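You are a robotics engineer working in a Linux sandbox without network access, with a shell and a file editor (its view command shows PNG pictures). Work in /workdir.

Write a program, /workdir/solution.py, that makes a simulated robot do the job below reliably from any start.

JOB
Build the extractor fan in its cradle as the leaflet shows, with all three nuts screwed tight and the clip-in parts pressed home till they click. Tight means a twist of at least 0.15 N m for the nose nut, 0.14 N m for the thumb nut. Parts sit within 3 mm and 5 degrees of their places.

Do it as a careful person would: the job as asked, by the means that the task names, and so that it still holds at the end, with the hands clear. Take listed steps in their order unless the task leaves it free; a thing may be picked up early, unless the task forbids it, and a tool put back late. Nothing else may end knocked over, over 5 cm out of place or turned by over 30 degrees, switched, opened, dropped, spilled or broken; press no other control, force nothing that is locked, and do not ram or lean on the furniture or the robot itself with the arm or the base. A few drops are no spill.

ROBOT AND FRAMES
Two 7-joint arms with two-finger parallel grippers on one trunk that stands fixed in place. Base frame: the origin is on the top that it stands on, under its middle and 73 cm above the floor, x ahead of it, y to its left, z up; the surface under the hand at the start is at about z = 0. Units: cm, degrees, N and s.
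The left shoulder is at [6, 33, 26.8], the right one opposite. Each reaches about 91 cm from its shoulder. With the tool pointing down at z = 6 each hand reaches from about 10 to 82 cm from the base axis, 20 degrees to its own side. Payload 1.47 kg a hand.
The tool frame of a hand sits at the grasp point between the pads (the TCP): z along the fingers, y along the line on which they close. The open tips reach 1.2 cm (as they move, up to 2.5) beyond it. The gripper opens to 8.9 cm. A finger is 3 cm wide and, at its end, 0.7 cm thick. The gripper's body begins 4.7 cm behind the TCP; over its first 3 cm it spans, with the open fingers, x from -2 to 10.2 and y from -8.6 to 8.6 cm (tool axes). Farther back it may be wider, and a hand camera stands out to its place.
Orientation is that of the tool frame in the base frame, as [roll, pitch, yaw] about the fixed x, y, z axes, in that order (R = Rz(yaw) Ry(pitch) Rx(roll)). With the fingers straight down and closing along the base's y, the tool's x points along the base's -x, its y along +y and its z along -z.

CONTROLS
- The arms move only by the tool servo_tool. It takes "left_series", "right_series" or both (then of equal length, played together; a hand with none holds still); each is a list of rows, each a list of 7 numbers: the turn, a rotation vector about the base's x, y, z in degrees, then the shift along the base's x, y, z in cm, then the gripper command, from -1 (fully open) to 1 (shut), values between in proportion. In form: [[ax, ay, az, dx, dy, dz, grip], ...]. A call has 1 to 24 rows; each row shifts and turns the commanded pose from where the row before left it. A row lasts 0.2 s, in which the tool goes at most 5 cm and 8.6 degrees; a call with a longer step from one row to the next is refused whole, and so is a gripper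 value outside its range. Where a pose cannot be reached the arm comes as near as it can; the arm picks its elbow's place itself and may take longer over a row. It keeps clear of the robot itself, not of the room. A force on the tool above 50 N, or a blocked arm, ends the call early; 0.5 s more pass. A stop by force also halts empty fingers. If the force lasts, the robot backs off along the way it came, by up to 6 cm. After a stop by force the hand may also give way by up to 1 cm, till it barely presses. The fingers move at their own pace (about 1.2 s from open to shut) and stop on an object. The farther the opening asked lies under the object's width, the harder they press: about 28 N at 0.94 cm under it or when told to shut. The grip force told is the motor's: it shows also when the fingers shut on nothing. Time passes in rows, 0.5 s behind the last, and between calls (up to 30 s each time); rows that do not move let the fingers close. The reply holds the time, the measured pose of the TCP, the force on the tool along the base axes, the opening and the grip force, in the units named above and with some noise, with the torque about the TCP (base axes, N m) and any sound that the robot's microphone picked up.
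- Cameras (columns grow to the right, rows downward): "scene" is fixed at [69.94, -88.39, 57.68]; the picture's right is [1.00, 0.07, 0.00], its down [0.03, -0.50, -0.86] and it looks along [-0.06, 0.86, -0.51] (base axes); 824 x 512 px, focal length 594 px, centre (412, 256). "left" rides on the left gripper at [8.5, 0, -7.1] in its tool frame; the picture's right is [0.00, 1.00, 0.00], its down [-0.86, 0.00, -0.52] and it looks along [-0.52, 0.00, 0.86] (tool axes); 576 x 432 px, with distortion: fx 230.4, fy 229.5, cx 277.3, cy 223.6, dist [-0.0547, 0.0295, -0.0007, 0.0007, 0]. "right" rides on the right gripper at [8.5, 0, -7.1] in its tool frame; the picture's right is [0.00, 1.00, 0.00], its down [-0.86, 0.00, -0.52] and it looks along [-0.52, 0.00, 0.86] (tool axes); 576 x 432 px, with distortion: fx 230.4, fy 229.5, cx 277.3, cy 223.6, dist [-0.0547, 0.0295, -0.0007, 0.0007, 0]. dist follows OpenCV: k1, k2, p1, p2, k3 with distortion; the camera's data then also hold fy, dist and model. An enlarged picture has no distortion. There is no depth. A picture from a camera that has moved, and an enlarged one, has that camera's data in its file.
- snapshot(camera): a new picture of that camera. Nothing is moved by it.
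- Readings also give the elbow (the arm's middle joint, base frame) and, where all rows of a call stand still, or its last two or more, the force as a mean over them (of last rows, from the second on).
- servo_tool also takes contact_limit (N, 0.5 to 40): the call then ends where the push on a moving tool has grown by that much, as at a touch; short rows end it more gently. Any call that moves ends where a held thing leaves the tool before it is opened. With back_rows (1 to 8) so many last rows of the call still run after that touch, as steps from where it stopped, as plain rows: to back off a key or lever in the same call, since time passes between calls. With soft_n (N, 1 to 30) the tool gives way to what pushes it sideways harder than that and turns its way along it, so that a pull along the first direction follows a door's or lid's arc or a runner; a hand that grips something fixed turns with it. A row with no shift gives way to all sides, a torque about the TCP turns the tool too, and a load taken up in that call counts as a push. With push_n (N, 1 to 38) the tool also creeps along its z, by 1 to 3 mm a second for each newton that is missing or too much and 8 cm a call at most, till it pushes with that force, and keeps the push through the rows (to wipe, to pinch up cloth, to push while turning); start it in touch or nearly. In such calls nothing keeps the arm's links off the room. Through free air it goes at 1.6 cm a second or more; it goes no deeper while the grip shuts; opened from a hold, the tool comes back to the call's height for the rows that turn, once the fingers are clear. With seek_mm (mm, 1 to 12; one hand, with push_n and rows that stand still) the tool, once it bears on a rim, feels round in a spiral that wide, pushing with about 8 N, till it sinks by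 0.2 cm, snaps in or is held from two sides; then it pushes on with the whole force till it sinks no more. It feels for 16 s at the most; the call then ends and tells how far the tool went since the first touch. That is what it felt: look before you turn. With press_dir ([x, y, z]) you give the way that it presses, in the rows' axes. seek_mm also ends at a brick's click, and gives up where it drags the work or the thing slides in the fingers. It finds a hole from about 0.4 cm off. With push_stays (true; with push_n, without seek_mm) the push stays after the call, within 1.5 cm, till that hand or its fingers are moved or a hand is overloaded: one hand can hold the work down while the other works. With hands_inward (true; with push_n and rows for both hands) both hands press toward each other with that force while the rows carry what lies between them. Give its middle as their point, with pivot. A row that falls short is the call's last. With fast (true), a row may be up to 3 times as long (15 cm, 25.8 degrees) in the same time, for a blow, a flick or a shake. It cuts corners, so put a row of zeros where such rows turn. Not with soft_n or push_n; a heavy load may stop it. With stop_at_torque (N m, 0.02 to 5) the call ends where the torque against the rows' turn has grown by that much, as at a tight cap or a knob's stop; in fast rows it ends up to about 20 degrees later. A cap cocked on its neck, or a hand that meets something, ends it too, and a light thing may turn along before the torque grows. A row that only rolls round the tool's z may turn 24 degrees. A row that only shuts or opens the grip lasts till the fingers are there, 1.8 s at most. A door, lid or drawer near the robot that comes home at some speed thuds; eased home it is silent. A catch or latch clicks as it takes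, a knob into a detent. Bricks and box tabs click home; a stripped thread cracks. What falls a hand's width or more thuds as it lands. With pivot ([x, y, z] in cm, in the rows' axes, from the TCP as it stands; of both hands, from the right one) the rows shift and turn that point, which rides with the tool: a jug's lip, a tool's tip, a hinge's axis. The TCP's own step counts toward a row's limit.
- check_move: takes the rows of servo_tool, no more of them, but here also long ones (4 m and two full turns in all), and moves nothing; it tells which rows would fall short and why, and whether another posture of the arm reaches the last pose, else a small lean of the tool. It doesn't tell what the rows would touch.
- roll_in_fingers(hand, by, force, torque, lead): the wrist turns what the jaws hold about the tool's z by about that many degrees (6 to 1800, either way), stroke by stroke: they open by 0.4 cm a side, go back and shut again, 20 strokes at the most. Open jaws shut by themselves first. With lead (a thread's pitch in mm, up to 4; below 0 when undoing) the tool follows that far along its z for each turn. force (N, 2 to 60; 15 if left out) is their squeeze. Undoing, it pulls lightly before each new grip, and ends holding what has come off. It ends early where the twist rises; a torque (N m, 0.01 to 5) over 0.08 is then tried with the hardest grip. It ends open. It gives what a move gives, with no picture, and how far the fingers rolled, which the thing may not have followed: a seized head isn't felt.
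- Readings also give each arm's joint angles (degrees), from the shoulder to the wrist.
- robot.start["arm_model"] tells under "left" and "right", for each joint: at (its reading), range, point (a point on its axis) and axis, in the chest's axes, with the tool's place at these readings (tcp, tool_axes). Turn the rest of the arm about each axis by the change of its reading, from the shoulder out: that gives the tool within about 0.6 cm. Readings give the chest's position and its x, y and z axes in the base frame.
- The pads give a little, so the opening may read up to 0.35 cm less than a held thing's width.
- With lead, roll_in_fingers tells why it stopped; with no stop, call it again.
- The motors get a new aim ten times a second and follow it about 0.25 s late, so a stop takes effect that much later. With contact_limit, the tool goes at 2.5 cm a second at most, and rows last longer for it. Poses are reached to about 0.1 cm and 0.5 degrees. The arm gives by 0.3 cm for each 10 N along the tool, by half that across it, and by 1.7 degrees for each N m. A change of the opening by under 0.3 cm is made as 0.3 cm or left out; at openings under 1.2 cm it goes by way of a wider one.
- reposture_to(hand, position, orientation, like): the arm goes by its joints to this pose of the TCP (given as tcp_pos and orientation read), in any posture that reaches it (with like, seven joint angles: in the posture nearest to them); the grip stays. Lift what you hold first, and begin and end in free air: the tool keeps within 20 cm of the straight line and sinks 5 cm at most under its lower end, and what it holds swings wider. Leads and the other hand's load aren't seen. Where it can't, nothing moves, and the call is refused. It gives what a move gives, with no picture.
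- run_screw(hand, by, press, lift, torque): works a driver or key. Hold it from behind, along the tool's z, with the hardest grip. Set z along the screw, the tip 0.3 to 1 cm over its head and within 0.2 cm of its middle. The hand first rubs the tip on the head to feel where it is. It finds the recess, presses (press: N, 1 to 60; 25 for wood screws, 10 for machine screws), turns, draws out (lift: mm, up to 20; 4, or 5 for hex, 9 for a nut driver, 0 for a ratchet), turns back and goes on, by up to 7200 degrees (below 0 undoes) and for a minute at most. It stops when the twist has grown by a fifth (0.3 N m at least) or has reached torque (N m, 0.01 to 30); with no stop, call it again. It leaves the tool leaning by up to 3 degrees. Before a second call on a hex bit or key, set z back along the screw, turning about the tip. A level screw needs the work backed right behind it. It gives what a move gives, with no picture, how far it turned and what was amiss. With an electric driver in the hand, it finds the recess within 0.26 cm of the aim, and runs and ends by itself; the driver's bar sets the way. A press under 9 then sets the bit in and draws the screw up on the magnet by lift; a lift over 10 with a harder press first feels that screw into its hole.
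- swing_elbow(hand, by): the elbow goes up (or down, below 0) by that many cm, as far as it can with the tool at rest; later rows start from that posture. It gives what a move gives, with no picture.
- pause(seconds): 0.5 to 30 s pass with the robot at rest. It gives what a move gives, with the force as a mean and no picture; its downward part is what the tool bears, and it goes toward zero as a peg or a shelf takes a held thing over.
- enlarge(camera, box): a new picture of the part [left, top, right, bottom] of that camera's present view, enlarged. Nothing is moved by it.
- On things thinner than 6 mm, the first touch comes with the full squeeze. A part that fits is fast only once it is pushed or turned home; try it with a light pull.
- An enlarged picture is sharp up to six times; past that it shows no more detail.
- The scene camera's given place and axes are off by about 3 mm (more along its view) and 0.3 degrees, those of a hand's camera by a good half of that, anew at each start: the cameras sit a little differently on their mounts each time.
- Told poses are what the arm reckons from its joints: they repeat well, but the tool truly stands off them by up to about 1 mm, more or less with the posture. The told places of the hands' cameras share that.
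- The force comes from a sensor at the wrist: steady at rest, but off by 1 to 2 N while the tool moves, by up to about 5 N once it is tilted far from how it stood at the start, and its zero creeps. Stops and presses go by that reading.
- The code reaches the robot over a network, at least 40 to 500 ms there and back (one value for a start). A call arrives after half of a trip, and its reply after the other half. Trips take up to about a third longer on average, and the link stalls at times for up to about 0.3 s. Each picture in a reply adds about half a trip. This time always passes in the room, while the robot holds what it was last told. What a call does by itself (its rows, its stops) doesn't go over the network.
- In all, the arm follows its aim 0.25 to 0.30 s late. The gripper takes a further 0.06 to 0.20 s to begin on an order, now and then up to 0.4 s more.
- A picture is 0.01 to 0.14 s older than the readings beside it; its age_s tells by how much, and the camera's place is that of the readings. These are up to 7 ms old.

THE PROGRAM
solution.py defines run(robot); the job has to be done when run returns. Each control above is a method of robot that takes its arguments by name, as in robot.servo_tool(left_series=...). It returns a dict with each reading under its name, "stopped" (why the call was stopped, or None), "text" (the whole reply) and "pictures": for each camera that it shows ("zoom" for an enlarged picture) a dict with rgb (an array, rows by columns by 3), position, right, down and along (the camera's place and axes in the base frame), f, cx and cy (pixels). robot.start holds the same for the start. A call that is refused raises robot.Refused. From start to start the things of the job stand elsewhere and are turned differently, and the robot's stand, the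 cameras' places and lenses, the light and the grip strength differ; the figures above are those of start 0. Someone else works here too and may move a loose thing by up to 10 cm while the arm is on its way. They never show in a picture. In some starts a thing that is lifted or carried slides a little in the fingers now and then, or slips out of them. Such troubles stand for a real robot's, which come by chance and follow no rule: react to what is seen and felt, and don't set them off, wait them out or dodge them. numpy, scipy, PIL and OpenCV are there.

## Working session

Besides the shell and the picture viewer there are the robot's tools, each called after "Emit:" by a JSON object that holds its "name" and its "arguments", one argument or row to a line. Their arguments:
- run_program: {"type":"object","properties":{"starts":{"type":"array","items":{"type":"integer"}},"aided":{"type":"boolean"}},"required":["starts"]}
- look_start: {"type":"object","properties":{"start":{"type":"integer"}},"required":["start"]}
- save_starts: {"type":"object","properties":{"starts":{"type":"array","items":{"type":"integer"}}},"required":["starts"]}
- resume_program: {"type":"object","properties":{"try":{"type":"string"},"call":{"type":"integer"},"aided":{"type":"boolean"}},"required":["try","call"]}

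Start 0 reads:
time_s: 0.0
left_tcp_pos: [36.55, 14.07, 31.88]
left_orientation: [-180.0, 0.0, 180.0]
left_ft_force: [0.0, 0.0, 0.0]
left_wrist_torque: [0.0, 0.0, 0.0]
left_finger_gap: 8.88
left_grasp_force: 0.2
left_joint angles: [53.9, -24.8, -17.9, 124.7, -7.5, 79.1, -141.0]
left_elbow: [2.8, 40.2, 55.52]
right_tcp_pos: [37.36, -11.9, 32.6]
right_orientation: [-180.0, 0.1, 179.8]
right_ft_force: [0.0, 0.0, 0.0]
right_wrist_torque: [0.0, 0.0, 0.0]
right_finger_gap: 8.88
right_grasp_force: 0.0
right_joint angles: [55.6, -20.8, -17.9, 120.5, -6.4, 79.4, -139.9]
right_elbow: [4.11, -38.59, 56.01]
chest position: [-0.0, 0.01, 26.8]
chest axes: [[1.0, -0.0004, 0.0], [0.0004, 1.0, 0.0], [0.0, 0.0, 1.0]]
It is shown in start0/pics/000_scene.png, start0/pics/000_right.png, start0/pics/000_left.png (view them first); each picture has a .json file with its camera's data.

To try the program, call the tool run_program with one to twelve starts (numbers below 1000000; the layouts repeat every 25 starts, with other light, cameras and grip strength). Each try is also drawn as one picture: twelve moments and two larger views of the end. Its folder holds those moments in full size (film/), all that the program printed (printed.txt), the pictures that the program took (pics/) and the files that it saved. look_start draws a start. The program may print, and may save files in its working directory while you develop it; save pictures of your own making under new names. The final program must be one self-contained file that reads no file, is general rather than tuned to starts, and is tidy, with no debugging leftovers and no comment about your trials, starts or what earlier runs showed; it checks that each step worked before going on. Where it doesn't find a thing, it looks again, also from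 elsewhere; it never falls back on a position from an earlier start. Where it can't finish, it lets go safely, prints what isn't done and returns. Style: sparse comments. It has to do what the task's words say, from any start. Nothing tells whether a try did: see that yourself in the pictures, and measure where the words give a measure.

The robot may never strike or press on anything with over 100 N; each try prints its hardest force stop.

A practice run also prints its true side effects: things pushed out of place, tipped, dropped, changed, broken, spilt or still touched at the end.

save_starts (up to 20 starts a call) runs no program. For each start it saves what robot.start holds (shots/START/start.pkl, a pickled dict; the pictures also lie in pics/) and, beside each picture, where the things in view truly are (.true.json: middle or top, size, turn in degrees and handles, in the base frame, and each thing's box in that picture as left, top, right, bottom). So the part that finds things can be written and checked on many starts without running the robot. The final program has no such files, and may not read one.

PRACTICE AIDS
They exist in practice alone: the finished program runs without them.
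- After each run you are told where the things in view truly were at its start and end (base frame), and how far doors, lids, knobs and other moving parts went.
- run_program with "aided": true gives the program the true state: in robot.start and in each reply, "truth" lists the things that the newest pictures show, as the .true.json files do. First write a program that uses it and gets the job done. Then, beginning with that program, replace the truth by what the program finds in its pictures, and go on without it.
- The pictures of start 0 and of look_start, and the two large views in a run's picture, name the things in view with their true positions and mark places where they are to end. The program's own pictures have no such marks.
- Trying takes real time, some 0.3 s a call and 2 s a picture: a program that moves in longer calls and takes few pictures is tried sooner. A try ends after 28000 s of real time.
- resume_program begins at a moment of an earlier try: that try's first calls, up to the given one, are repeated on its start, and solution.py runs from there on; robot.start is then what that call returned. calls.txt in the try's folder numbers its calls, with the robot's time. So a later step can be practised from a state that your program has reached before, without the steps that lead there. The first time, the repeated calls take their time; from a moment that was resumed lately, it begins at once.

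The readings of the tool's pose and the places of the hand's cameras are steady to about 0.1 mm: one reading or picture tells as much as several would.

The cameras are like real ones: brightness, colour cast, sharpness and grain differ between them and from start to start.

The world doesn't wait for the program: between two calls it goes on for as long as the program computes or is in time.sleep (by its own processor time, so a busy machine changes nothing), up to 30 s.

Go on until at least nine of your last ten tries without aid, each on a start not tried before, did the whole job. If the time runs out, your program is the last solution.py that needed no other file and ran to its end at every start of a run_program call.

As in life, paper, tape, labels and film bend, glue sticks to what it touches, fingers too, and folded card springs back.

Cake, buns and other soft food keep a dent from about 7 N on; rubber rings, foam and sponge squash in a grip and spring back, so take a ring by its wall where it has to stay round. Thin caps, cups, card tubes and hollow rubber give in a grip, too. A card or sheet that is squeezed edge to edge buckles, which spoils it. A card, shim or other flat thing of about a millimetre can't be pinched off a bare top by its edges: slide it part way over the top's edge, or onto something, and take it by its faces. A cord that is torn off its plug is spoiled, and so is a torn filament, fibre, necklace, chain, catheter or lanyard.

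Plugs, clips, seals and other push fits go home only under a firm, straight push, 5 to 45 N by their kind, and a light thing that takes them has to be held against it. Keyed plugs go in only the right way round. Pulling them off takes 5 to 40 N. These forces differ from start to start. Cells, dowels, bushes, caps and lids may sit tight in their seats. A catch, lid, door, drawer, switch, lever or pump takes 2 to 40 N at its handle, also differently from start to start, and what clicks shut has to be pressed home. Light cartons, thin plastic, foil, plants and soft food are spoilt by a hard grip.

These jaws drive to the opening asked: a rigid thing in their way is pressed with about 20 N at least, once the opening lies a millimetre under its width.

```bash
cd /workdir; ls -laR . | head -50; cat start0/pics/*.json; nproc; free -g; python3 -c "import cv2, scipy, numpy; print(cv2.__version__, scipy.__version__, numpy.__version__)"
```

```text
.:
total 16
drwxr-xr-x  4 agent agent 4096 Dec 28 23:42 .
drwxr-xr-x 22 root  root  4096 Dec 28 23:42 ..
drwxr-xr-x  2 agent agent 4096 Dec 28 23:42 pics
drwxr-xr-x  3 agent agent 4096 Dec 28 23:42 start0

./pics:
total 8
drwxr-xr-x 2 agent agent 4096 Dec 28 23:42 .
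drwxr-xr-x 4 agent agent 4096 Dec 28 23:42 ..

./start0:
total 12
drwxr-xr-x 3 agent agent 4096 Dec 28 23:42 .
drwxr-xr-x 4 agent agent 4096 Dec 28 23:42 ..
drwxr-xr-x 2 agent agent 4096 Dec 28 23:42 pics

./start0/pics:
total 1348
drwxr-xr-x 2 agent agent   4096 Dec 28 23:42 .
drwxr-xr-x 3 agent agent   4096 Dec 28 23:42 ..
-rw-r--r-- 1 agent agent    270 Jan  1  1970 000_left.json
-rw-r--r-- 1 agent agent 354366 Jan  1  1970 000_left.png
-rw-r--r-- 1 agent agent    272 Jan  1  1970 000_right.json
-rw-r--r-- 1 agent agent 353343 Jan  1  1970 000_right.png
-rw-r--r-- 1 agent agent    192 Jan  1  1970 000_scene.json
-rw-r--r-- 1 agent agent 644457 Jan  1  1970 000_scene.png
{"position": [27.95, 14.08, 38.9], "right": [0.0006, 1.0, 0.0007], "down": [0.8564, -0.0009, 0.5163], "along": [0.5163, 0.0003, -0.8564], "f": 230.4, "cx": 277.3, "cy": 223.6, "fy": 229.5, "dist": [-0.0547, 0.0295, -0.0007, 0.0007, 0], "model": "radial", "age_s": 0.055}{"position": [28.91, -11.9, 39.75], "right": [0.0025, 1.0, 0.0004], "down": [0.8552, -0.0023, 0.5182], "along": [0.5182, -0.0009, -0.8553], "f": 230.4, "cx": 277.3, "cy": 223.6, "fy": 229.5, "dist": [-0.0547, 0.0295, -0.0007, 0.0007, 0], "model": "radial", "age_s": 0.025}{"position": [69.94, -88.39, 57.68], "right": [0.9976, 0.0687, 0.0], "down": [0.0347, -0.5039, -0.863], "along": [-0.0593, 0.861, -0.5051], "f": 594.2, "cx": 412.0, "cy": 256.0, "age_s": 0.07}2
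               total        used        free      shared  buff/cache   available
Mem:               3           0           3           0           0           3
Swap:              0           0           0
4.12.0 1.16.1 2.3.5
```

View /workdir/start0/pics/000_scene.png

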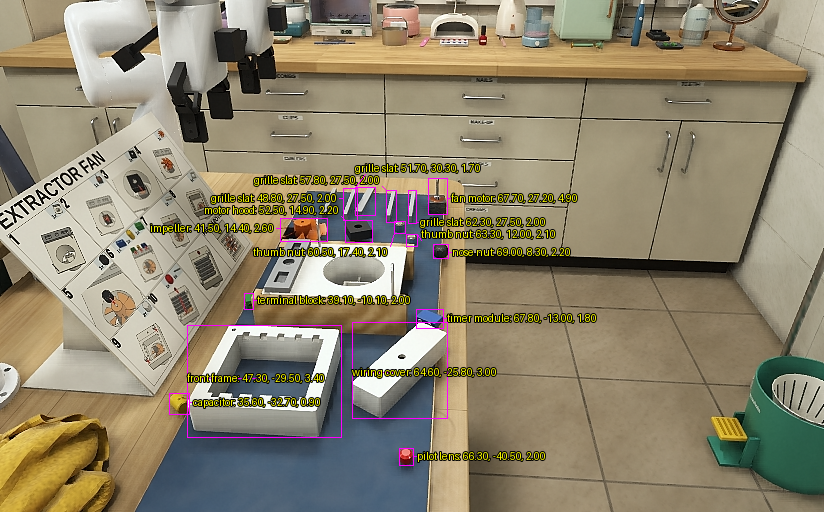

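View /workdir/start0/pics/000_right.png

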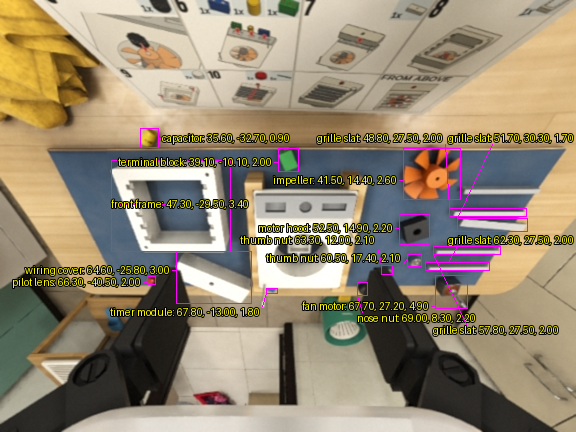

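View /workdir/start0/pics/000_left.png

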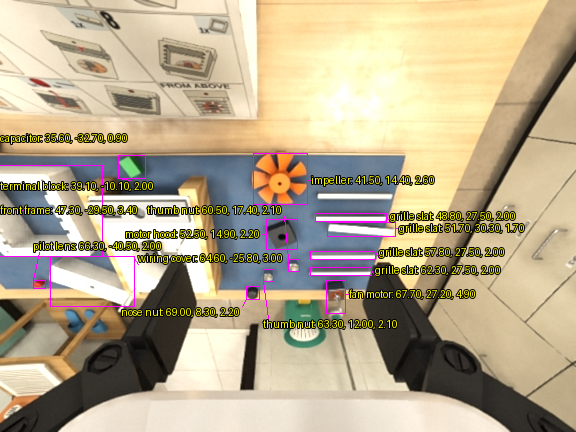

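Emit:
{"name": "save_starts", "arguments": {
  "starts": [0,1,2,3,4,5,6,7,8,9,10,11,12]
}}

```text
shots/0: start.pkl, pics/000_scene.true.json, pics/000_right.true.json, pics/000_left.true.json
shots/1: start.pkl, pics/000_scene.true.json, pics/000_right.true.json, pics/000_left.true.json
shots/2: start.pkl, pics/000_scene.true.json, pics/000_right.true.json, pics/000_left.true.json
shots/3: start.pkl, pics/000_scene.true.json, pics/000_right.true.json, pics/000_left.true.json
shots/4: start.pkl, pics/000_scene.true.json, pics/000_right.true.json, pics/000_left.true.json
shots/5: start.pkl, pics/000_scene.true.json, pics/000_right.true.json, pics/000_left.true.json
shots/6: start.pkl, pics/000_scene.true.json, pics/000_right.true.json, pics/000_left.true.json
shots/7: start.pkl, pics/000_scene.true.json, pics/000_right.true.json, pics/000_left.true.json
shots/8: start.pkl, pics/000_scene.true.json, pics/000_right.true.json, pics/000_left.true.json
shots/9: start.pkl, pics/000_scene.true.json, pics/000_right.true.json, pics/000_left.true.json
shots/10: start.pkl, pics/000_scene.true.json, pics/000_right.true.json, pics/000_left.true.json
shots/11: start.pkl, pics/000_scene.true.json, pics/000_right.true.json, pics/000_left.true.json
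shots/12: start.pkl, pics/000_scene.true.json, pics/000_right.true.json, pics/000_left.true.json
```

```bash
cd /workdir; cat > solution.py <<'EOF'
import numpy as np, pickle
from PIL import Image
def run(robot):
    s = robot.start
    print({k: v for k, v in s.items() if k not in ('pictures',)})
    for cam, box in [('scene',[0,110,260,400]),('scene',[0,110,140,260]),('scene',[100,110,260,260]),('scene',[20,240,160,400]),('scene',[120,200,260,360]),
                     ('scene',[240,170,460,340]),('scene',[160,300,460,480]),
                     ('right',[60,0,540,120]),('right',[230,160,370,300])]:
        r = robot.enlarge(camera=cam, box=box)
        print(r['text'], r['pictures']['zoom']['rgb'].shape, {k:v for k,v in r['pictures']['zoom'].items() if k!='rgb'})
EOF
```

```text
(no output)
```

Emit:
{"name": "run_program", "arguments": {
  "starts": [0],
  "aided": true
}}

```text
start 0: the program ran to its end; ended at 3 s after 9 calls; force stops 0; side effects: none; picture: runs/002_start0/film.png
truly, at the start (base frame, cm): fan motor middle [67.7, 27.2, 4.9], turned 98.0 degrees; impeller middle [41.5, 14.4, 2.6], turned 9.0 degrees; front frame middle [47.3, -29.5, 3.4], turned 90.0 degrees; motor hood middle [52.5, 14.9, 2.2], turned 24.0 degrees; nose nut middle [69.0, 8.3, 2.2], turned 140.0 degrees; terminal block middle [39.1, -10.1, 2.0], turned 23.0 degrees; capacitor middle [35.6, -32.7, 0.9], turned 48.0 degrees; timer module middle [67.8, -13.0, 1.8], turned -31.0 degrees; wiring cover middle [64.6, -25.8, 3.0], turned -121.0 degrees; pilot lens middle [66.3, -40.5, 2.0], turned -75.0 degrees; thumb nut middle [63.3, 12.0, 2.1], turned 90.0 degrees; thumb nut middle [60.5, 17.4, 2.1], turned 105.0 degrees; grille slat middle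 [62.3, 27.5, 2.0], turned 90.0 degrees; grille slat middle [57.8, 27.5, 2.0], turned 90.0 degrees; grille slat middle [51.7, 30.3, 1.7], turned -96.0 degrees; grille slat middle [48.8, 27.5, 2.0], turned 90.0 degrees
truly, at the end (base frame, cm): fan motor middle [67.7, 27.2, 4.9], turned 98.0 degrees; impeller middle [41.5, 14.4, 2.6], turned 9.0 degrees; front frame middle [47.3, -29.5, 3.4], turned 90.0 degrees; motor hood middle [52.5, 14.9, 2.2], turned 24.0 degrees; nose nut middle [69.0, 8.3, 2.2], turned 140.0 degrees; terminal block middle [39.1, -10.1, 2.0], turned 23.0 degrees; capacitor middle [35.6, -32.7, 0.9], turned 48.0 degrees; timer module middle [67.8, -13.0, 1.8], turned -31.0 degrees; wiring cover middle [64.6, -25.8, 3.0], turned -121.0 degrees; pilot lens middle [66.3, -40.5, 2.0], turned -75.0 degrees; thumb nut middle [63.3, 12.0, 2.1], turned 90.0 degrees; thumb nut middle [60.5, 17.4, 2.1], turned 105.0 degrees; grille slat middle [62.3, 27.5, 2.0], turned 90.0 degrees; grille slat middle [57.8, 27.5, 2.0], turned 90.0 degrees; grille slat middle [51.7, 30.3, 1.7], turned -96.0 degrees; grille slat middle [48.8, 27.5, 2.0], turned 90.0 degrees
': array([ 0.0347, -0.5039, -0.863 ]), 'along': array([-0.0593,  0.861 , -0.5051]), 'f': 1049.1, 'cx': 727.4, 'cy': 257.8, 'age_s': 0.078}
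3.41 times; it has an f, cx and cy of its own (512, 824, 3) {'position': array([ 69.94, -88.39,  57.68]), 'right': array([0.9976, 0.0687, 0.    ]), 'down': array([ 0.0347, -0.5039, -0.863 ]), 'along': array([-0.0593,  0.861 , -0.5051]), 'f': 2028.3, 'cx': 1406.3, 'cy': 498.3, 'age_s': 0.049}
3.41 times; it has an f, cx and cy of its own (512, 824, 3) {'position': array([ 69.94, -88.39,  57.68]), 'right': array([0.9976, 0.0687, 0.    ]), 'down': array([ 0.0347, -0.5039, -0.863 ]), 'along': array([-0.0593,  0.861 , -0.5051]), 'f': 2028.3, 'cx': 1203.9, 'cy': 498.3, 'age_s': 0.066}
3.20 times; it has an f, cx and cy of its own (512, 824, 3) {'position': array([ 69.94, -88.39,  57.68]), 'right': array([0.9976, 0.0687, 0.    ]), 'down': array([ 0.0347, -0.5039, -0.863 ]), 'along': array([-0.0593,  0.861 , -0.5051]), 'f': 1901.5, 'cx': 1318.4, 'cy': 51.2, 'age_s': 0.068}
3.20 times; it has an f, cx and cy of its own (512, 824, 3) {'position': array([ 69.94, -88.39,  57.68]), 'right': array([0.9976, 0.0687, 0.    ]), 'down': array([ 0.0347, -0.5039, -0.863 ]), 'along': array([-0.0593,  0.861 , -0.5051]), 'f': 1901.5, 'cx': 1122.4, 'cy': 179.2, 'age_s': 0.095}
3.01 times; it has an f, cx and cy of its own (512, 824, 3) {'position': array([ 69.94, -88.39,  57.68]), 'right': array([0.9976, 0.0687, 0.    ]), 'down': array([ 0.0347, -0.5039, -0.863 ]), 'along': array([-0.0593,  0.861 , -0.5051]), 'f': 1789.7, 'cx': 598.7, 'cy': 259.0, 'age_s': 0.077}
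2.75 times; it has an f, cx and cy of its own (512, 824, 3) {'position': array([ 69.94, -88.39,  57.68]), 'right': array([0.9976, 0.0687, 0.    ]), 'down': array([ 0.0347, -0.5039, -0.863 ]), 'along': array([-0.0593,  0.861 , -0.5051]), 'f': 1632.2, 'cx': 692.2, 'cy': -112.1, 'age_s': 0.058}
1.18 times; it has an f, cx and cy of its own (435, 576, 3) {'position': array([ 28.92, -11.88,  39.75]), 'right': array([2.1e-03, 1.0e+00, 5.0e-04]), 'down': array([ 0.8552, -0.002 ,  0.5182]), 'along': array([ 5.182e-01, -7.000e-04, -8.552e-01]), 'f': 271.5, 'cx': 262.7, 'cy': 272.5, 'age_s': 0.04}
3.06 times; it has an f, cx and cy of its own (435, 576, 3) {'position': array([ 28.92, -11.88,  39.75]), 'right': array([2.1e-03, 1.0e+00, 4.0e-04]), 'down': array([ 0.8552, -0.002 ,  0.5182]), 'along': array([ 5.182e-01, -7.000e-04, -8.552e-01]), 'f': 705.0, 'cx': 217.3, 'cy': 197.2, 'age_s': 0.045}
```

```bash
cd /workdir; ls -R runs | head -80; head -c 9000 runs/002_start0/printed.txt; echo; cat shots/0/pics/000_scene.true.json
```

```text
runs:
002_start0

runs/002_start0:
calls.txt
film
film.png
pics
printed.txt
solution.py

runs/002_start0/film:
00_0s.png
01_0s.png
02_0s.png
03_0s.png
04_0s.png
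05_0s.png
06_3s.png
07_3s.png
08_3s.png
09_3s.png
10_3s.png
11_3s.png

runs/002_start0/pics:
000_left.json
000_left.png
000_right.json
000_right.png
000_scene.json
000_scene.png
001_zoom.json
001_zoom.png
002_zoom.json
002_zoom.png
003_zoom.json
003_zoom.png
004_zoom.json
004_zoom.png
005_zoom.json
005_zoom.png
006_zoom.json
006_zoom.png
007_zoom.json
007_zoom.png
008_zoom.json
008_zoom.png
009_zoom.json
009_zoom.png
{'stopped': None, 'text': 'time_s: 0.0\nleft_tcp_pos: [36.55, 14.07, 31.88]\nleft_orientation: [-180.0, 0.0, 180.0]\nleft_ft_force: [0.0, 0.0, 0.0]\nleft_wrist_torque: [0.0, 0.0, 0.0]\nleft_finger_gap: 8.88\nleft_grasp_force: 0.2\nleft_joint angles: [53.9, -24.8, -17.9, 124.7, -7.5, 79.1, -141.0]\nleft_elbow: [2.8, 40.2, 55.52]\nright_tcp_pos: [37.36, -11.9, 32.6]\nright_orientation: [-180.0, 0.1, 179.8]\nright_ft_force: [0.0, 0.0, 0.0]\nright_wrist_torque: [0.0, 0.0, 0.0]\nright_finger_gap: 8.88\nright_grasp_force: 0.0\nright_joint angles: [55.6, -20.8, -17.9, 120.5, -6.4, 79.4, -139.9]\nright_elbow: [4.11, -38.59, 56.01]\nchest position: [-0.0, 0.01, 26.8]\nchest axes: [[1.0, -0.0004, 0.0], [0.0004, 1.0, 0.0], [0.0, 0.0, 1.0]]', 'time_s': 0.0, 'left_tcp_pos': [36.55, 14.07, 31.88], 'left_orientation': [-180.0, 0.0, 180.0], 'left_ft_force': [0.0, 0.0, 0.0], 'left_wrist_torque': [0.0, 0.0, 0.0], 'left_finger_gap': 8.88, 'left_grasp_force': 0.2, 'left_joint angles': [53.9, -24.8, -17.9, 124.7, -7.5, 79.1, -141.0], 'left_elbow': [2.8, 40.2, 55.52], 'right_tcp_pos': [37.36, -11.9, 32.6], 'right_orientation': [-180.0, 0.1, 179.8], 'right_ft_force': [0.0, 0.0, 0.0], 'right_wrist_torque': [0.0, 0.0, 0.0], 'right_finger_gap': 8.88, 'right_grasp_force': 0.0, 'right_joint angles': [55.6, -20.8, -17.9, 120.5, -6.4, 79.4, -139.9], 'right_elbow': [4.11, -38.59, 56.01],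 'chest position': [-0.0, 0.01, 26.8], 'chest axes': [[1.0, -0.0004, 0.0], [0.0004, 1.0, 0.0], [0.0, 0.0, 1.0]], 'truth': [{'name': 'fan motor', 'centre': [67.7, 27.2, 4.9], 'size': [3.6, 3.6, 7.4], 'yaw': 98.0, 'tilt': 0, 'foot_top_z': [1.2, 8.6]}, {'name': 'impeller', 'centre': [41.5, 14.4, 2.6], 'size': [9.2, 9.2, 2.8], 'yaw': 9.0, 'tilt': 0, 'foot_top_z': [1.2, 4.0]}, {'name': 'front frame', 'centre': [47.3, -29.5, 3.4], 'size': [16.0, 16.0, 4.4], 'yaw': 90.0, 'tilt': 0, 'foot_top_z': [1.2, 5.6]}, {'name': 'motor hood', 'centre': [52.5, 14.9, 2.2], 'size': [4.4, 4.4, 2.0], 'yaw': 24.0, 'tilt': 0, 'foot_top_z': [1.2, 3.2]}, {'name': 'nose nut', 'centre': [69.0, 8.3, 2.2], 'size': [2.8, 2.8, 1.9], 'yaw': 140.0, 'tilt': 0, 'foot_top_z': [1.2, 3.1]}, {'name': 'terminal block', 'centre': [39.1, -10.1, 2.0], 'size': [3.0, 1.6, 2.2], 'yaw': 23.0, 'tilt': 90, 'foot_top_z': [1.2, 2.8]}, {'name': 'capacitor', 'centre': [35.6, -32.7, 0.9], 'size': [1.8, 1.8, 2.5], 'yaw': 48.0, 'tilt': 90, 'foot_top_z': [0.0, 1.8]}, {'name': 'timer module', 'centre': [67.8, -13.0, 1.8], 'size': [3.6, 1.2, 2.5], 'yaw': -31.0, 'tilt': 90, 'foot_top_z': [1.2, 2.4]}, {'name': 'wiring cover', 'centre': [64.6, -25.8, 3.0], 'size': [16.0, 4.7, 3.6], 'yaw': -121.0, 'tilt': 0, 'foot_top_z': [1.2, 4.8]}, {'name': 'pilot lens', 'centre': [66.3, -40.5, 2.0], 'size': [1.6, 1.6, 1.6], 'yaw': -75.0, 'tilt': 0, 'foot_top_z': [1.2, 2.9]}, {'name': 'thumb nut', 'centre': [63.3, 12.0, 2.1], 'size': [2.1, 2.1, 1.8], 'yaw': 90.0, 'tilt': 0, 'foot_top_z': [1.2, 3.0]}, {'name': 'thumb nut', 'centre': [60.5, 17.4, 2.1], 'size': [2.1, 2.1, 1.8], 'yaw': 105.0, 'tilt': 0, 'foot_top_z': [1.2, 3.0]}, {'name': 'grille slat', 'centre': [62.3, 27.5, 2.0], 'size': [13.0, 0.9, 1.6], 'yaw': 90.0, 'tilt': 0, 'foot_top_z': [1.2, 2.8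]}, {'name': 'grille slat', 'centre': [57.8, 27.5, 2.0], 'size': [13.0, 0.9, 1.6], 'yaw': 90.0, 'tilt': 0, 'foot_top_z': [1.2, 2.8]}, {'name': 'grille slat', 'centre': [51.7, 30.3, 1.7], 'size': [13.0, 0.9, 1.6], 'yaw': -96.0, 'tilt': 90, 'foot_top_z': [1.2, 2.1]}, {'name': 'grille slat', 'centre': [48.8, 27.5, 2.0], 'size': [13.0, 0.9, 1.6], 'yaw': 90.0, 'tilt': 0, 'foot_top_z': [1.2, 2.8]}], 'arm_model': {'left': {'at': [53.95, -24.76, -17.88, 124.71, -7.51, 79.1, -140.98], 'range': [[-175.0, 175.0], [-116.0, 118.0], [-175.0, 175.0], [-3.0, 181.0], [-175.0, 175.0], [-95.0, 178.0], [-175.0, 175.0]], 'point': [[6.0, 33.0, 0.0], [6.0, 33.0, 0.0], [-1.22, 42.92, 26.61], [2.75, 40.2, 28.7], [30.64, 18.89, 29.76], [30.64, 18.89, 29.76], [36.54, 14.1, 20.06]], 'axis': [[0.0, 0.0, -1.0], [0.8085, 0.5885, 0.0], [0.2465, -0.3386, -0.9081], [0.6053, 0.7855, -0.1286], [-0.7625, 0.6186, 0.1894], [0.63, 0.7766, -0.0002], [0.0004, 0.0, 1.0]], 'slides': [False, False, False, False, False, False, False], 'tcp': [36.53, 14.1, 5.08], 'tool_axes': [[-1.0, 0.0005, 0.0004], [0.0005, 1.0, 0.0], [-0.0004, 0.0, -1.0]]}, 'right': {'at': [55.57, -20.82, -17.85, 120.47, -6.44, 79.42, -139.87], 'range': [[-175.0, 175.0], [-116.0, 118.0], [-175.0, 175.0], [-3.0, 181.0], [-175.0, 175.0], [-95.0, 178.0], [-175.0, 175.0]], 'point': [[6.0, -33.0, 0.0], [6.0, -33.0, 0.0], [0.11, -41.59, 27.39], [4.08, -38.65, 29.17], [31.51, -16.76, 30.49], [31.51, -16.76, 30.49], [37.35, -11.88, 20.8]], 'axis': [[0.0, 0.0, 1.0], [-0.8248, 0.5654, 0.0], [-0.2009, -0.2931, 0.9347], [-0.6231, 0.7745, 0.1089], [0.7534, 0.6318, -0.1825], [-0.6428, 0.766, -0.0014], [0.0017, -0.0004, -1.0]], 'slides': [False, False, False, False, False, False, False], 'tcp': [37.38, -11.89, 5.82], 'tool_axes': [[-1.0, 0.0023, -0.0017], [0.0023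, 1.0, -0.0004], [0.0017, -0.0004, -1.0]]}}}
1.77 times; it has an f, cx and cy of its own (512, 824, 3) {'position': array([ 69.94, -88.39,  57.68]), 'right': array([0.9976, 0.0687, 0.    ]), 'down': array([ 0.0347, -0.5039, -0.863 ]), 'along': array([-0.0593,  0.861 , -0.5051]), 'f': 1049.1, 'cx': 727.4, 'cy': 257.8, 'age_s': 0.078}
3.41 times; it has an f, cx and cy of its own (512, 824, 3) {'position': array([ 69.94, -88.39,  57.68]), 'right': array([0.9976, 0.0687, 0.    ]), 'down': array([ 0.0347, -0.5039, -0.863 ]), 'along': array([-0.0593,  0.861 , -0.5051]), 'f': 2028.3, 'cx': 1406.3, 'cy': 498.3, 'age_s': 0.049}
3.41 times; it has an f, cx and cy of its own (512, 824, 3) {'position': array([ 69.94, -88.39,  57.68]), 'right': array([0.9976, 0.0687, 0.    ]), 'down': array([ 0.0347, -0.5039, -0.863 ]), 'along': array([-0.0593,  0.861 , -0.5051]), 'f': 2028.3, 'cx': 1203.9, 'cy': 498.3, 'age_s': 0.066}
3.20 times; it has an f, cx and cy of its own (512, 824, 3) {'position': array([ 69.94, -88.39,  57.68]), 'right': array([0.9976, 0.0687, 0.    ]), 'down': array([ 0.0347, -0.5039, -0.863 ]), 'along': array([-0.0593,  0.861 , -0.5051]), 'f': 1901.5, 'cx': 1318.4, 'cy': 51.2, 'age_s': 0.068}
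3.20 times; it has an f, cx and cy of its own (512, 824, 3) {'position': array([ 69.94, -88.39,  57.68]), 'right': array([0.9976, 0.0687, 0.    ]), 'down': array([ 0.0347, -0.5039, -0.863 ]), 'along': array([-0.0593,  0.861 , -0.5051]), 'f': 1901.5, 'cx': 1122.4, 'cy': 179.2, 'age_s': 0.095}
3.01 times; it has an f, cx and cy of its own (512, 824, 3) {'position': array([ 69.94, -88.39,  57.68]), 'right': array([0.9976, 0.0687, 0.    ]), 'down': array([ 0.0347, -0.5039, -0.863 ]), 'along': array([-0.0593,  0.861 , -0.5051]), 'f': 1789.7, 'cx': 598.7, 'cy': 259.0, 'age_s': 0.077}
2.75 times; it has an f, cx and cy of its own (512, 824, 3) {'position': array([ 69.94, -88.39,  57.68]), 'right': array([0.9976, 0.0687, 0.    ]), 'down': array([ 0.0347, -0.5039, -0.863 ]), 'along': array([-0.0593,  0.861 , -0.5051]), 'f': 1632.2, 'cx': 692.2, 'cy': -112.1, 'age_s': 0.058}
1.18 times; it has an f, cx and cy of its own (435, 576, 3) {'position': array([ 28.92, -11.88,  39.75]), 'right': array([2.1e-03, 1.0e+00, 5.0e-04]), 'down': array([ 0.8552, -0.002 ,  0.5182]), 'along': array([ 5.182e-01, -7.000e-04, -8.552e-01]), 'f': 271.5, 'cx': 262.7, 'cy': 272.5, 'age_s': 0.04}
3.06 times; it has an f, cx and cy of its own (435, 576, 3) {'position': array([ 28.92, -11.88,  39.75]), 'right': array([2.1e-03, 1.0e+00, 4.0e-04]), 'down': array([ 0.8552, -0.002 ,  0.5182]), 'along': array([ 5.182e-01, -7.000e-04, -8.552e-01]), 'f': 705.0, 'cx': 217.3, 'cy': 197.2, 'age_s': 0.045}

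{"time_s": 0.0, "things": [{"name": "fan motor", "centre": [67.7, 27.2, 4.9], "size": [3.6, 3.6, 7.4], "yaw": 98.0, "tilt": 0, "foot_top_z": [1.2, 8.6], "box": [428, 178, 447, 214]}, {"name": "impeller", "centre": [41.5, 14.4, 2.6], "size": [9.2, 9.2, 2.8], "yaw": 9.0, "tilt": 0, "foot_top_z": [1.2, 4.0], "box": [280, 218, 327, 241]}, {"name": "front frame", "centre": [47.3, -29.5, 3.4], "size": [16.0, 16.0, 4.4], "yaw": 90.0, "tilt": 0, "foot_top_z": [1.2, 5.6], "box": [187, 325, 341, 437]}, {"name": "motor hood", "centre": [52.5, 14.9, 2.2], "size": [4.4, 4.4, 2.0], "yaw": 24.0, "tilt": 0, "foot_top_z": [1.2, 3.2], "box": [345, 220, 372, 242]}, {"name": "nose nut", "centre": [69.0, 8.3, 2.2], "size": [2.8, 2.8, 1.9], "yaw": 140.0, "tilt": 0, "foot_top_z": [1.2, 3.1], "box": [433, 244, 448, 258]}, {"name": "terminal block", "centre": [39.1, -10.1, 2.0], "size": [3.0, 1.6, 2.2], "yaw": 23.0, "tilt": 90, "foot_top_z": [1.2, 2.8], "box": [244, 293, 253, 309]}, {"name": "capacitor", "centre": [35.6, -32.7, 0.9], "size": [1.8, 1.8, 2.5], "yaw": 48.0, "tilt": 90, "foot_top_z": [0.0, 1.8], "box": [169, 393, 189, 414]}, {"name": "timer module", "centre": [67.8, -13.0, 1.8], "size": [3.6, 1.2, 2.5], "yaw": -31.0, "tilt": 90, "foot_top_z": [1.2, 2.4], "box": [416, 309, 443, 328]}, {"name": "wiring cover", "centre": [64.6, -25.8, 3.0], "size": [16.0, 4.7, 3.6], "yaw": -121.0, "tilt": 0, "foot_top_z": [1.2, 4.8], "box": [352, 322, 447, 418]}, {"name": "pilot lens", "centre": [66.3, -40.5, 2.0], "size": [1.6, 1.6, 1.6], "yaw": -75.0, "tilt": 0, "foot_top_z": [1.2, 2.9], "box": [399, 448, 413, 465]}, {"name": "thumb nut", "centre": [63.3, 12.0, 2.1], "size": [2.1, 2.1, 1.8], "yaw": 90.0, "tilt": 0, "foot_top_z": [1.2, 3.0], "box": [406, 234, 417, 246]}, {"name": "thumb nut", "centre":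 [60.5, 17.4, 2.1], "size": [2.1, 2.1, 1.8], "yaw": 105.0, "tilt": 0, "foot_top_z": [1.2, 3.0], "box": [394, 221, 405, 233]}, {"name": "grille slat", "centre": [62.3, 27.5, 2.0], "size": [13.0, 0.9, 1.6], "yaw": 90.0, "tilt": 0, "foot_top_z": [1.2, 2.8], "box": [408, 190, 416, 223]}, {"name": "grille slat", "centre": [57.8, 27.5, 2.0], "size": [13.0, 0.9, 1.6], "yaw": 90.0, "tilt": 0, "foot_top_z": [1.2, 2.8], "box": [386, 190, 396, 222]}, {"name": "grille slat", "centre": [51.7, 30.3, 1.7], "size": [13.0, 0.9, 1.6], "yaw": -96.0, "tilt": 90, "foot_top_z": [1.2, 2.1], "box": [355, 187, 375, 215]}, {"name": "grille slat", "centre": [48.8, 27.5, 2.0], "size": [13.0, 0.9, 1.6], "yaw": 90.0, "tilt": 0, "foot_top_z": [1.2, 2.8], "box": [343, 188, 357, 220]}]}
```

View /workdir/runs/002_start0/film.png

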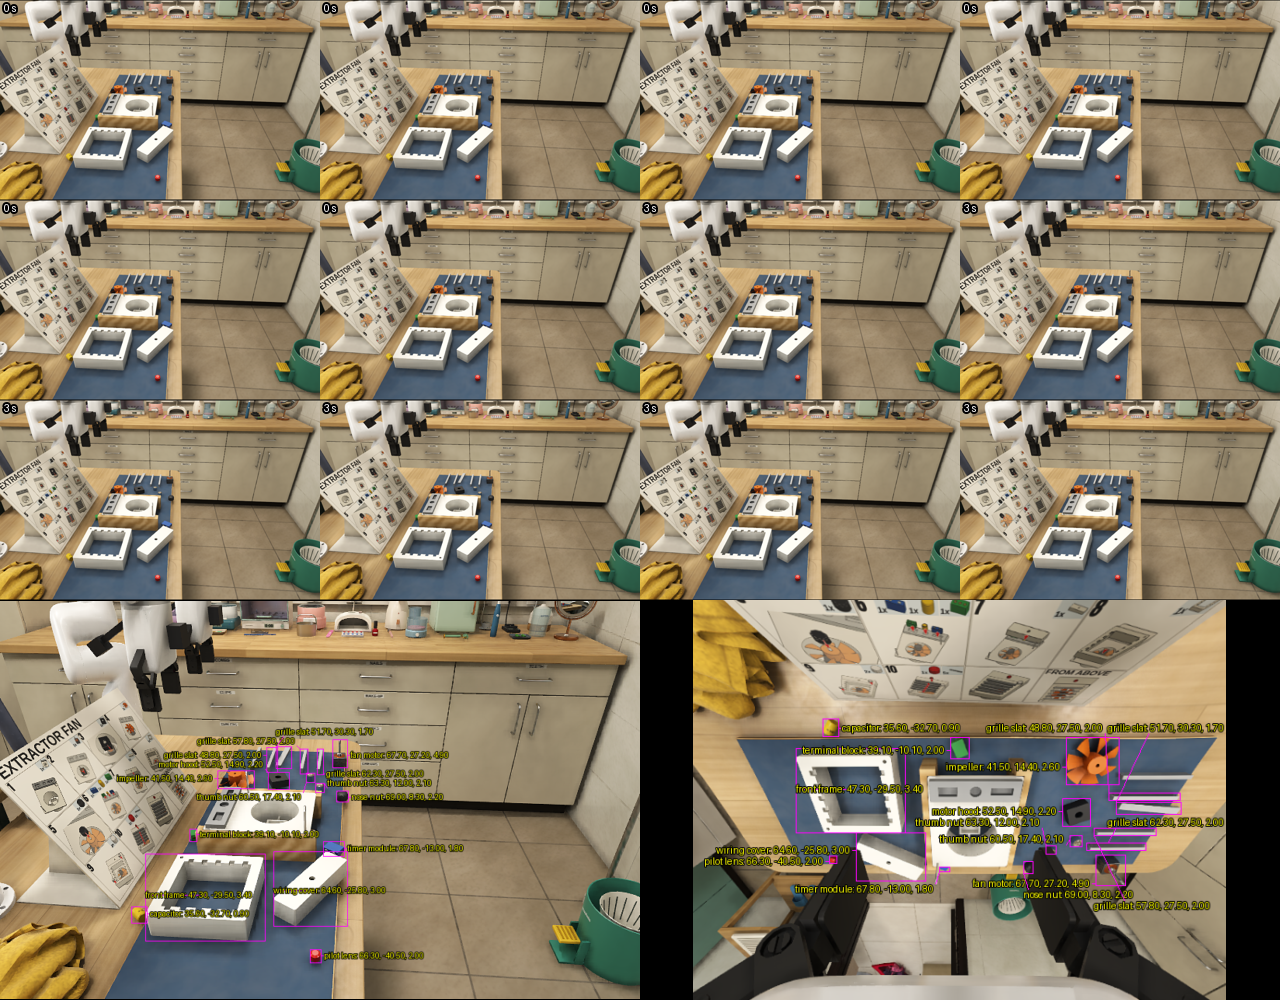

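View /workdir/runs/002_start0/pics/001_zoom.png

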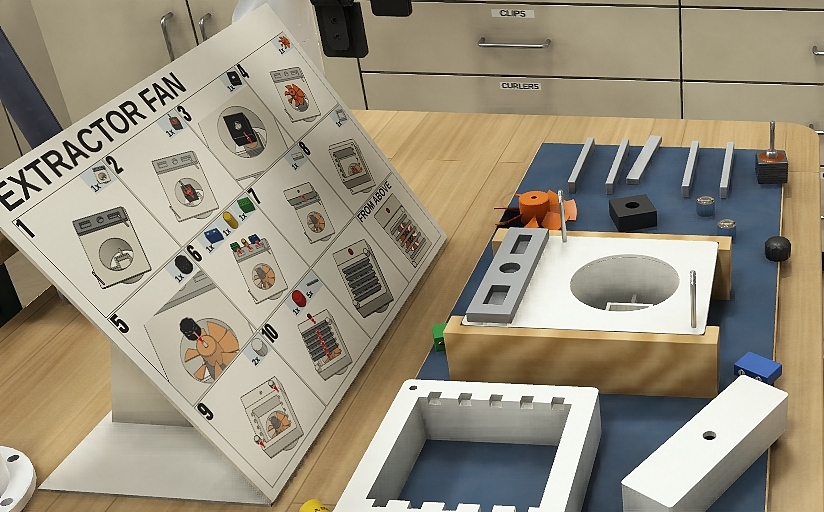

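View /workdir/runs/002_start0/pics/006_zoom.png

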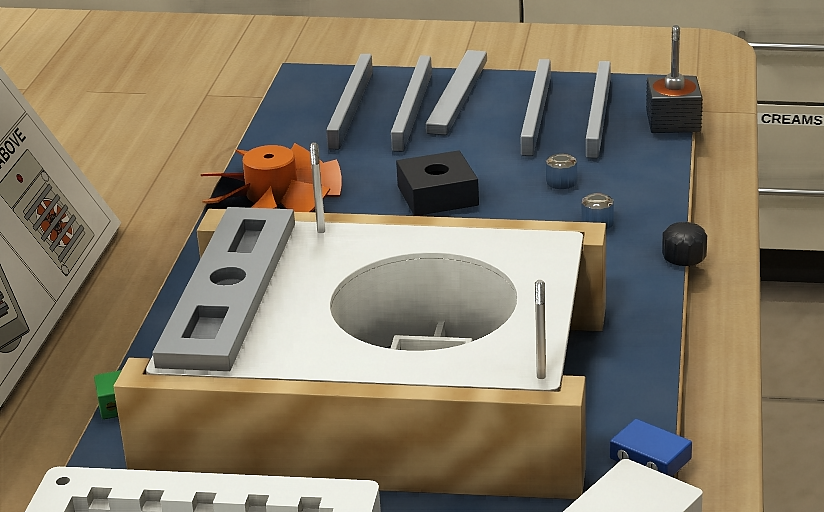

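View /workdir/runs/002_start0/pics/007_zoom.png

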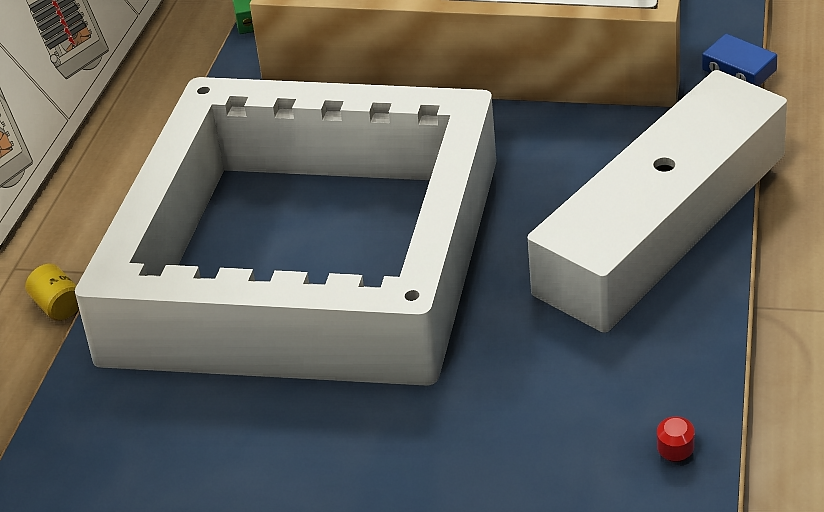

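```bash
cd /workdir; cat > show_truth.py <<'EOF'
import json,sys,glob,os
for s in sys.argv[1:]:
    seen={}
    for c in ['scene','right','left']:
        for t in json.load(open(f'shots/{s}/pics/000_{c}.true.json'))['things']:
            seen[(t['name'],tuple(t['centre']))]=t
    print('start',s)
    for k,t in seen.items():
        print('  ',t['name'],t['centre'],t['size'],t['yaw'],t['tilt'],t['foot_top_z'])
EOF
python3 show_truth.py 1 2 3
```

```text
start 1
   fan motor [72.3, -6.0, 4.0] [3.6, 3.6, 7.4] 29.0 31 [-0.1, 8.1]
   impeller [35.5, 26.0, 2.2] [9.2, 9.2, 2.8] 165.0 13 [-0.4, 4.8]
   front frame [49.1, -31.8, 3.4] [16.0, 16.0, 4.4] 87.0 0 [1.2, 5.6]
   motor hood [54.3, 14.2, 2.2] [4.4, 4.4, 2.0] -11.0 0 [1.2, 3.2]
   nose nut [70.7, 15.5, 1.0] [2.8, 2.8, 1.9] -64.0 0 [0.0, 1.9]
   terminal block [42.0, -44.0, 2.0] [3.0, 1.6, 2.2] -72.0 90 [1.2, 2.8]
   capacitor [38.7, -17.6, 2.1] [1.8, 1.8, 2.5] -86.0 90 [1.2, 3.0]
   timer module [55.8, -19.8, 1.8] [3.6, 1.2, 2.5] -58.0 90 [1.2, 2.4]
   wiring cover [65.4, -40.1, 3.0] [16.0, 4.7, 3.6] 66.0 0 [1.2, 4.8]
   pilot lens [36.3, -33.9, 0.8] [1.6, 1.6, 1.6] -63.0 0 [0.0, 1.7]
   thumb nut [63.3, 12.0, 2.1] [2.1, 2.1, 1.8] 90.0 0 [1.2, 3.0]
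   thumb nut [63.3, 17.2, 2.1] [2.1, 2.1, 1.8] 90.0 0 [1.2, 3.0]
   grille slat [62.3, 27.5, 2.0] [13.0, 0.9, 1.6] 90.0 0 [1.2, 2.8]
   grille slat [56.0, 24.6, 1.7] [13.0, 0.9, 1.6] 91.0 90 [1.2, 2.1]
   grille slat [53.3, 27.5, 2.0] [13.0, 0.9, 1.6] 90.0 0 [1.2, 2.8]
   grille slat [48.8, 27.5, 2.0] [13.0, 0.9, 1.6] 90.0 0 [1.2, 2.8]
start 2
   fan motor [72.3, 33.0, 4.1] [3.6, 3.6, 7.4] 101.0 24 [0.0, 8.2]
   impeller [44.2, 9.7, 2.6] [9.2, 9.2, 2.8] -160.0 0 [1.2, 4.0]
   front frame [49.5, -27.9, 3.4] [16.0, 16.0, 4.4] -101.0 0 [1.2, 5.6]
   motor hood [54.8, 16.0, 2.2] [4.4, 4.4, 2.0] 90.0 0 [1.2, 3.2]
   nose nut [53.4, 7.5, 2.2] [2.8, 2.8, 1.9] -166.0 0 [1.2, 3.1]
   terminal block [70.1, -42.8, 1.6] [3.0, 1.6, 2.2] 179.0 90 [0.0, 3.2]
   capacitor [57.9, -42.6, 2.1] [1.8, 1.8, 2.5] -119.0 90 [1.1, 3.1]
   timer module [38.0, -43.7, 1.8] [3.6, 1.2, 2.5] -99.0 90 [1.2, 2.4]
   wiring cover [67.6, -27.8, 3.0] [16.0, 4.7, 3.6] -82.0 0 [1.2, 4.8]
   pilot lens [46.1, -41.2, 2.0] [1.6, 1.6, 1.6] 58.0 0 [1.2, 2.9]
   thumb nut [63.4, 14.7, 2.1] [2.1, 2.1, 1.8] -13.0 0 [1.2, 3.0]
   thumb nut [56.7, 21.3, 2.1] [2.1, 2.1, 1.8] 84.0 0 [1.2, 3.0]
   grille slat [62.3, 27.5, 2.0] [13.0, 0.9, 1.6] 90.0 0 [1.2, 2.8]
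   grille slat [58.8, 30.7, 1.7] [13.0, 0.9, 1.6] -94.0 90 [1.2, 2.1]
   grille slat [53.3, 27.5, 2.0] [13.0, 0.9, 1.6] 90.0 0 [1.2, 2.8]
   grille slat [48.8, 27.5, 2.0] [13.0, 0.9, 1.6] 90.0 0 [1.2, 2.8]
start 3
   fan motor [68.5, 18.8, 4.9] [3.6, 3.6, 7.4] -8.0 0 [1.2, 8.6]
   impeller [41.9, 14.1, 2.6] [9.2, 9.2, 2.8] -16.0 0 [1.2, 4.0]
   front frame [47.6, -26.8, 3.4] [16.0, 16.0, 4.4] 88.0 0 [1.2, 5.6]
   motor hood [54.8, 16.0, 2.2] [4.4, 4.4, 2.0] 90.0 0 [1.2, 3.2]
   nose nut [68.7, 26.5, 2.2] [2.8, 2.8, 1.9] -161.0 0 [1.2, 3.1]
   terminal block [42.5, -44.0, 2.0] [3.0, 1.6, 2.2] 153.0 90 [1.2, 2.8]
   capacitor [35.2, -37.4, 0.9] [1.8, 1.8, 2.5] 170.0 90 [-0.3, 2.1]
   timer module [29.2, -34.8, 0.6] [3.6, 1.2, 2.5] -113.0 90 [0.0, 1.2]
   wiring cover [62.3, -29.5, 3.0] [16.0, 4.7, 3.6] 90.0 0 [1.2, 4.8]
   pilot lens [68.8, -31.3, 2.0] [1.6, 1.6, 1.6] 142.0 0 [1.2, 2.9]
   thumb nut [63.3, 12.0, 2.1] [2.1, 2.1, 1.8] 90.0 0 [1.2, 3.0]
   thumb nut [63.3, 17.2, 2.1] [2.1, 2.1, 1.8] 90.0 0 [1.2, 3.0]
   grille slat [62.3, 27.5, 2.0] [13.0, 0.9, 1.6] 90.0 0 [1.2, 2.8]
   grille slat [57.8, 27.5, 2.0] [13.0, 0.9, 1.6] 90.0 0 [1.2, 2.8]
   grille slat [53.3, 27.5, 2.0] [13.0, 0.9, 1.6] 90.0 0 [1.2, 2.8]
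   grille slat [48.8, 27.5, 2.0] [13.0, 0.9, 1.6] 90.0 0 [1.2, 2.8]
```

```bash
mkdir -p /workdir/dev && cd /workdir/dev && cat > base0.py <<'EOF'
import numpy as np, pickle, time, cv2
from scipy.spatial.transform import Rotation as Rot

def R_of(o): return Rot.from_euler('xyz', o, degrees=True).as_matrix()
def Rz(a): return Rot.from_euler('z', a, degrees=True).as_matrix()
def Ry(a): return Rot.from_euler('y', a, degrees=True).as_matrix()
def Rx(a): return Rot.from_euler('x', a, degrees=True).as_matrix()
DOWN = np.diag([-1., 1., -1.])

class Bot:
    def __init__(s, robot):
        s.r = robot; s.last = robot.start
        s.grip = {'left': -1., 'right': -1.}
    def pose(s, h):
        return np.array(s.last[h+'_tcp_pos']), R_of(s.last[h+'_orientation'])
    def servo(s, h, rows, **k):
        s.last = s.r.servo_tool(**{h+'_series': [list(map(float, r)) for r in rows]}, **k)
        return s.last
    def move(s, h, p=None, R=None, grip=None, step=4.0, astep=8.0, **k):
        p0, R0 = s.pose(h)
        p = p0 if p is None else np.array(p, float); R = R0 if R is None else R
        if grip is not None: s.grip[h] = grip
        rv = Rot.from_matrix(R @ R0.T).as_rotvec(degrees=True)
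        n = max(1, int(np.ceil(max(np.linalg.norm(p-p0)/step, np.linalg.norm(rv)/astep))))
        row = list(rv/n) + list((p-p0)/n) + [s.grip[h]]
        while n > 0:
            m = min(n, 24); n -= m
            s.servo(h, [row]*m, **k)
            if s.last['stopped']:
                print('STOP', s.last['stopped']); break
        return s.last
    def st(s, h):
        l = s.last
        return f"t={l['time_s']} {l[h+'_tcp_pos']} {l[h+'_orientation']} F={l[h+'_ft_force']} T={l[h+'_wrist_torque']} gap={l[h+'_finger_gap']} gf={l[h+'_grasp_force']} q={l[h+'_joint angles']} stop={l['stopped']}"
EOF
cat > e1.py <<'EOF'
def run(robot):
    b = Bot(robot)
    b.move('left', [40, 35, 32]); print(b.last['text']); print(b.last['pictures'].keys())
    b.move('right', [52, -8, 33], Rz(90)@DOWN); print(b.st('right'))
    b.move('right', [52, -8, 33], Rz(178)@DOWN); print(b.st('right'))
    b.move('right', [45, -8, 28], Ry(15)@Rz(178)@DOWN); print(b.st('right'))
    r = robot.snapshot(camera='right'); print(r['text'])
    for y in (20,120,220):
        for x in (100,230,360):
            robot.enlarge(camera='right', box=[x,y,x+140,y+105])
EOF
cat base0.py e1.py > ../solution.py
```

```text
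(no output)
```

Emit:
{"name": "run_program", "arguments": {
  "starts": [0],
  "aided": true
}}

```text
start 0: the program ran to its end; ended at 12 s after 14 calls; force stops 0; side effects: extractor kit leaflet is still touched; picture: runs/003_start0/film.png
truly, at the start (base frame, cm): fan motor middle [67.7, 27.2, 4.9], turned 98.0 degrees; impeller middle [41.5, 14.4, 2.6], turned 9.0 degrees; front frame middle [47.3, -29.5, 3.4], turned 90.0 degrees; motor hood middle [52.5, 14.9, 2.2], turned 24.0 degrees; nose nut middle [69.0, 8.3, 2.2], turned 140.0 degrees; terminal block middle [39.1, -10.1, 2.0], turned 23.0 degrees; capacitor middle [35.6, -32.7, 0.9], turned 48.0 degrees; timer module middle [67.8, -13.0, 1.8], turned -31.0 degrees; wiring cover middle [64.6, -25.8, 3.0], turned -121.0 degrees; pilot lens middle [66.3, -40.5, 2.0], turned -75.0 degrees; thumb nut middle [63.3, 12.0, 2.1], turned 90.0 degrees; thumb nut middle [60.5, 17.4, 2.1], turned 105.0 degrees; grille slat middle [62.3, 27.5, 2.0], turned 90.0 degrees; grille slat middle [57.8, 27.5, 2.0], turned 90.0 degrees; grille slat middle [51.7, 30.3, 1.7], turned -96.0 degrees; grille slat middle [48.8, 27.5, 2.0], turned 90.0 degrees
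truly, at the end (base frame, cm): fan motor middle [67.7, 27.2, 4.9], turned 98.0 degrees; impeller middle [41.5, 14.4, 2.6], turned 9.0 degrees; front frame middle [47.3, -29.5, 3.4], turned 90.0 degrees; motor hood middle [52.5, 14.9, 2.2], turned 24.0 degrees; nose nut middle [69.0, 8.3, 2.2], turned 140.0 degrees; terminal block middle [39.1, -10.1, 2.0], turned 23.0 degrees; capacitor middle [35.6, -32.7, 0.9], turned 48.0 degrees; timer module middle [67.8, -13.0, 1.8], turned -31.0 degrees; wiring cover middle [64.6, -25.8, 3.0], turned -121.0 degrees; pilot lens middle [66.3, -40.5, 2.0], turned -75.0 degrees; thumb nut middle [63.3, 12.0, 2.1], turned 90.0 degrees; thumb nut middle [60.5, 17.4, 2.1], turned 105.0 degrees; grille slat middle [62.3, 27.5, 2.0], turned 90.0 degrees; grille slat middle [57.8, 27.5, 2.0], turned 90.0 degrees; grille slat middle [51.7, 30.3, 1.7], turned -96.0 degrees; grille slat middle [48.8, 27.5, 2.0], turned 90.0 degrees
time_s: 1.9
left_tcp_pos: [39.98, 35.11, 32.0]
left_orientation: [-179.8, 0.0, 179.9]
left_ft_force: [0.4, -0.3, -0.4]
left_wrist_torque: [0.06, 0.06, -0.01]
left_finger_gap: 8.88
left_grasp_force: 0.1
left_joint angles: [43.3, -34.9, -35.0, 126.7, -19.1, 83.5, -164.3]
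left_elbow: [-1.61, 44.29, 53.29]
right_tcp_pos: [37.36, -11.9, 32.6]
right_orientation: [-180.0, 0.1, 179.8]
right_ft_force: [0.1, 0.1, 0.0]
right_wrist_torque: [-0.02, 0.02, 0.0]
right_finger_gap: 8.88
right_grasp_force: 0.0
right_joint angles: [55.6, -20.9, -17.8, 120.5, -6.4, 79.4, -139.9]
right_elbow: [4.07, -38.69, 56.01]
left joints allow a turn about the tool's z of: [70.0, -360.0]
chest position: [-0.0, 0.01, 26.8]
chest axes: [[1.0, 0.0001, 0.0], [-0.0001, 1.0, 0.0], [0.0, 0.0, 1.0]]
dict_keys([])
t=5.6 [49.16, -8.87, 33.02] [-179.9, 0.0, -107.2] F=[0.1, 0.2, 0.1] T=[-0.02, 0.02, 0.0] gap=8.88 gf=0.0 q=[164.3, -86.1, -43.9, 89.4, -85.2, 136.1, -175.4] stop=None
t=7.4 [49.12, -8.76, 32.91] [-179.9, 0.0, -107.2] F=[0.0, 0.1, 0.2] T=[-0.02, -0.01, 0.0] gap=8.88 gf=0.0 q=[164.4, -86.2, -44.0, 89.5, -85.2, 136.0, -175.3] stop=None
t=8.5 [49.2, -8.84, 32.77] [179.7, 0.0, -107.2] F=[-0.1, 0.2, 0.0] T=[-0.02, -0.01, -0.01] gap=8.88 gf=0.2 q=[169.8, -91.1, -37.2, 89.3, -92.2, 142.7, -175.2] stop=None
taken
```

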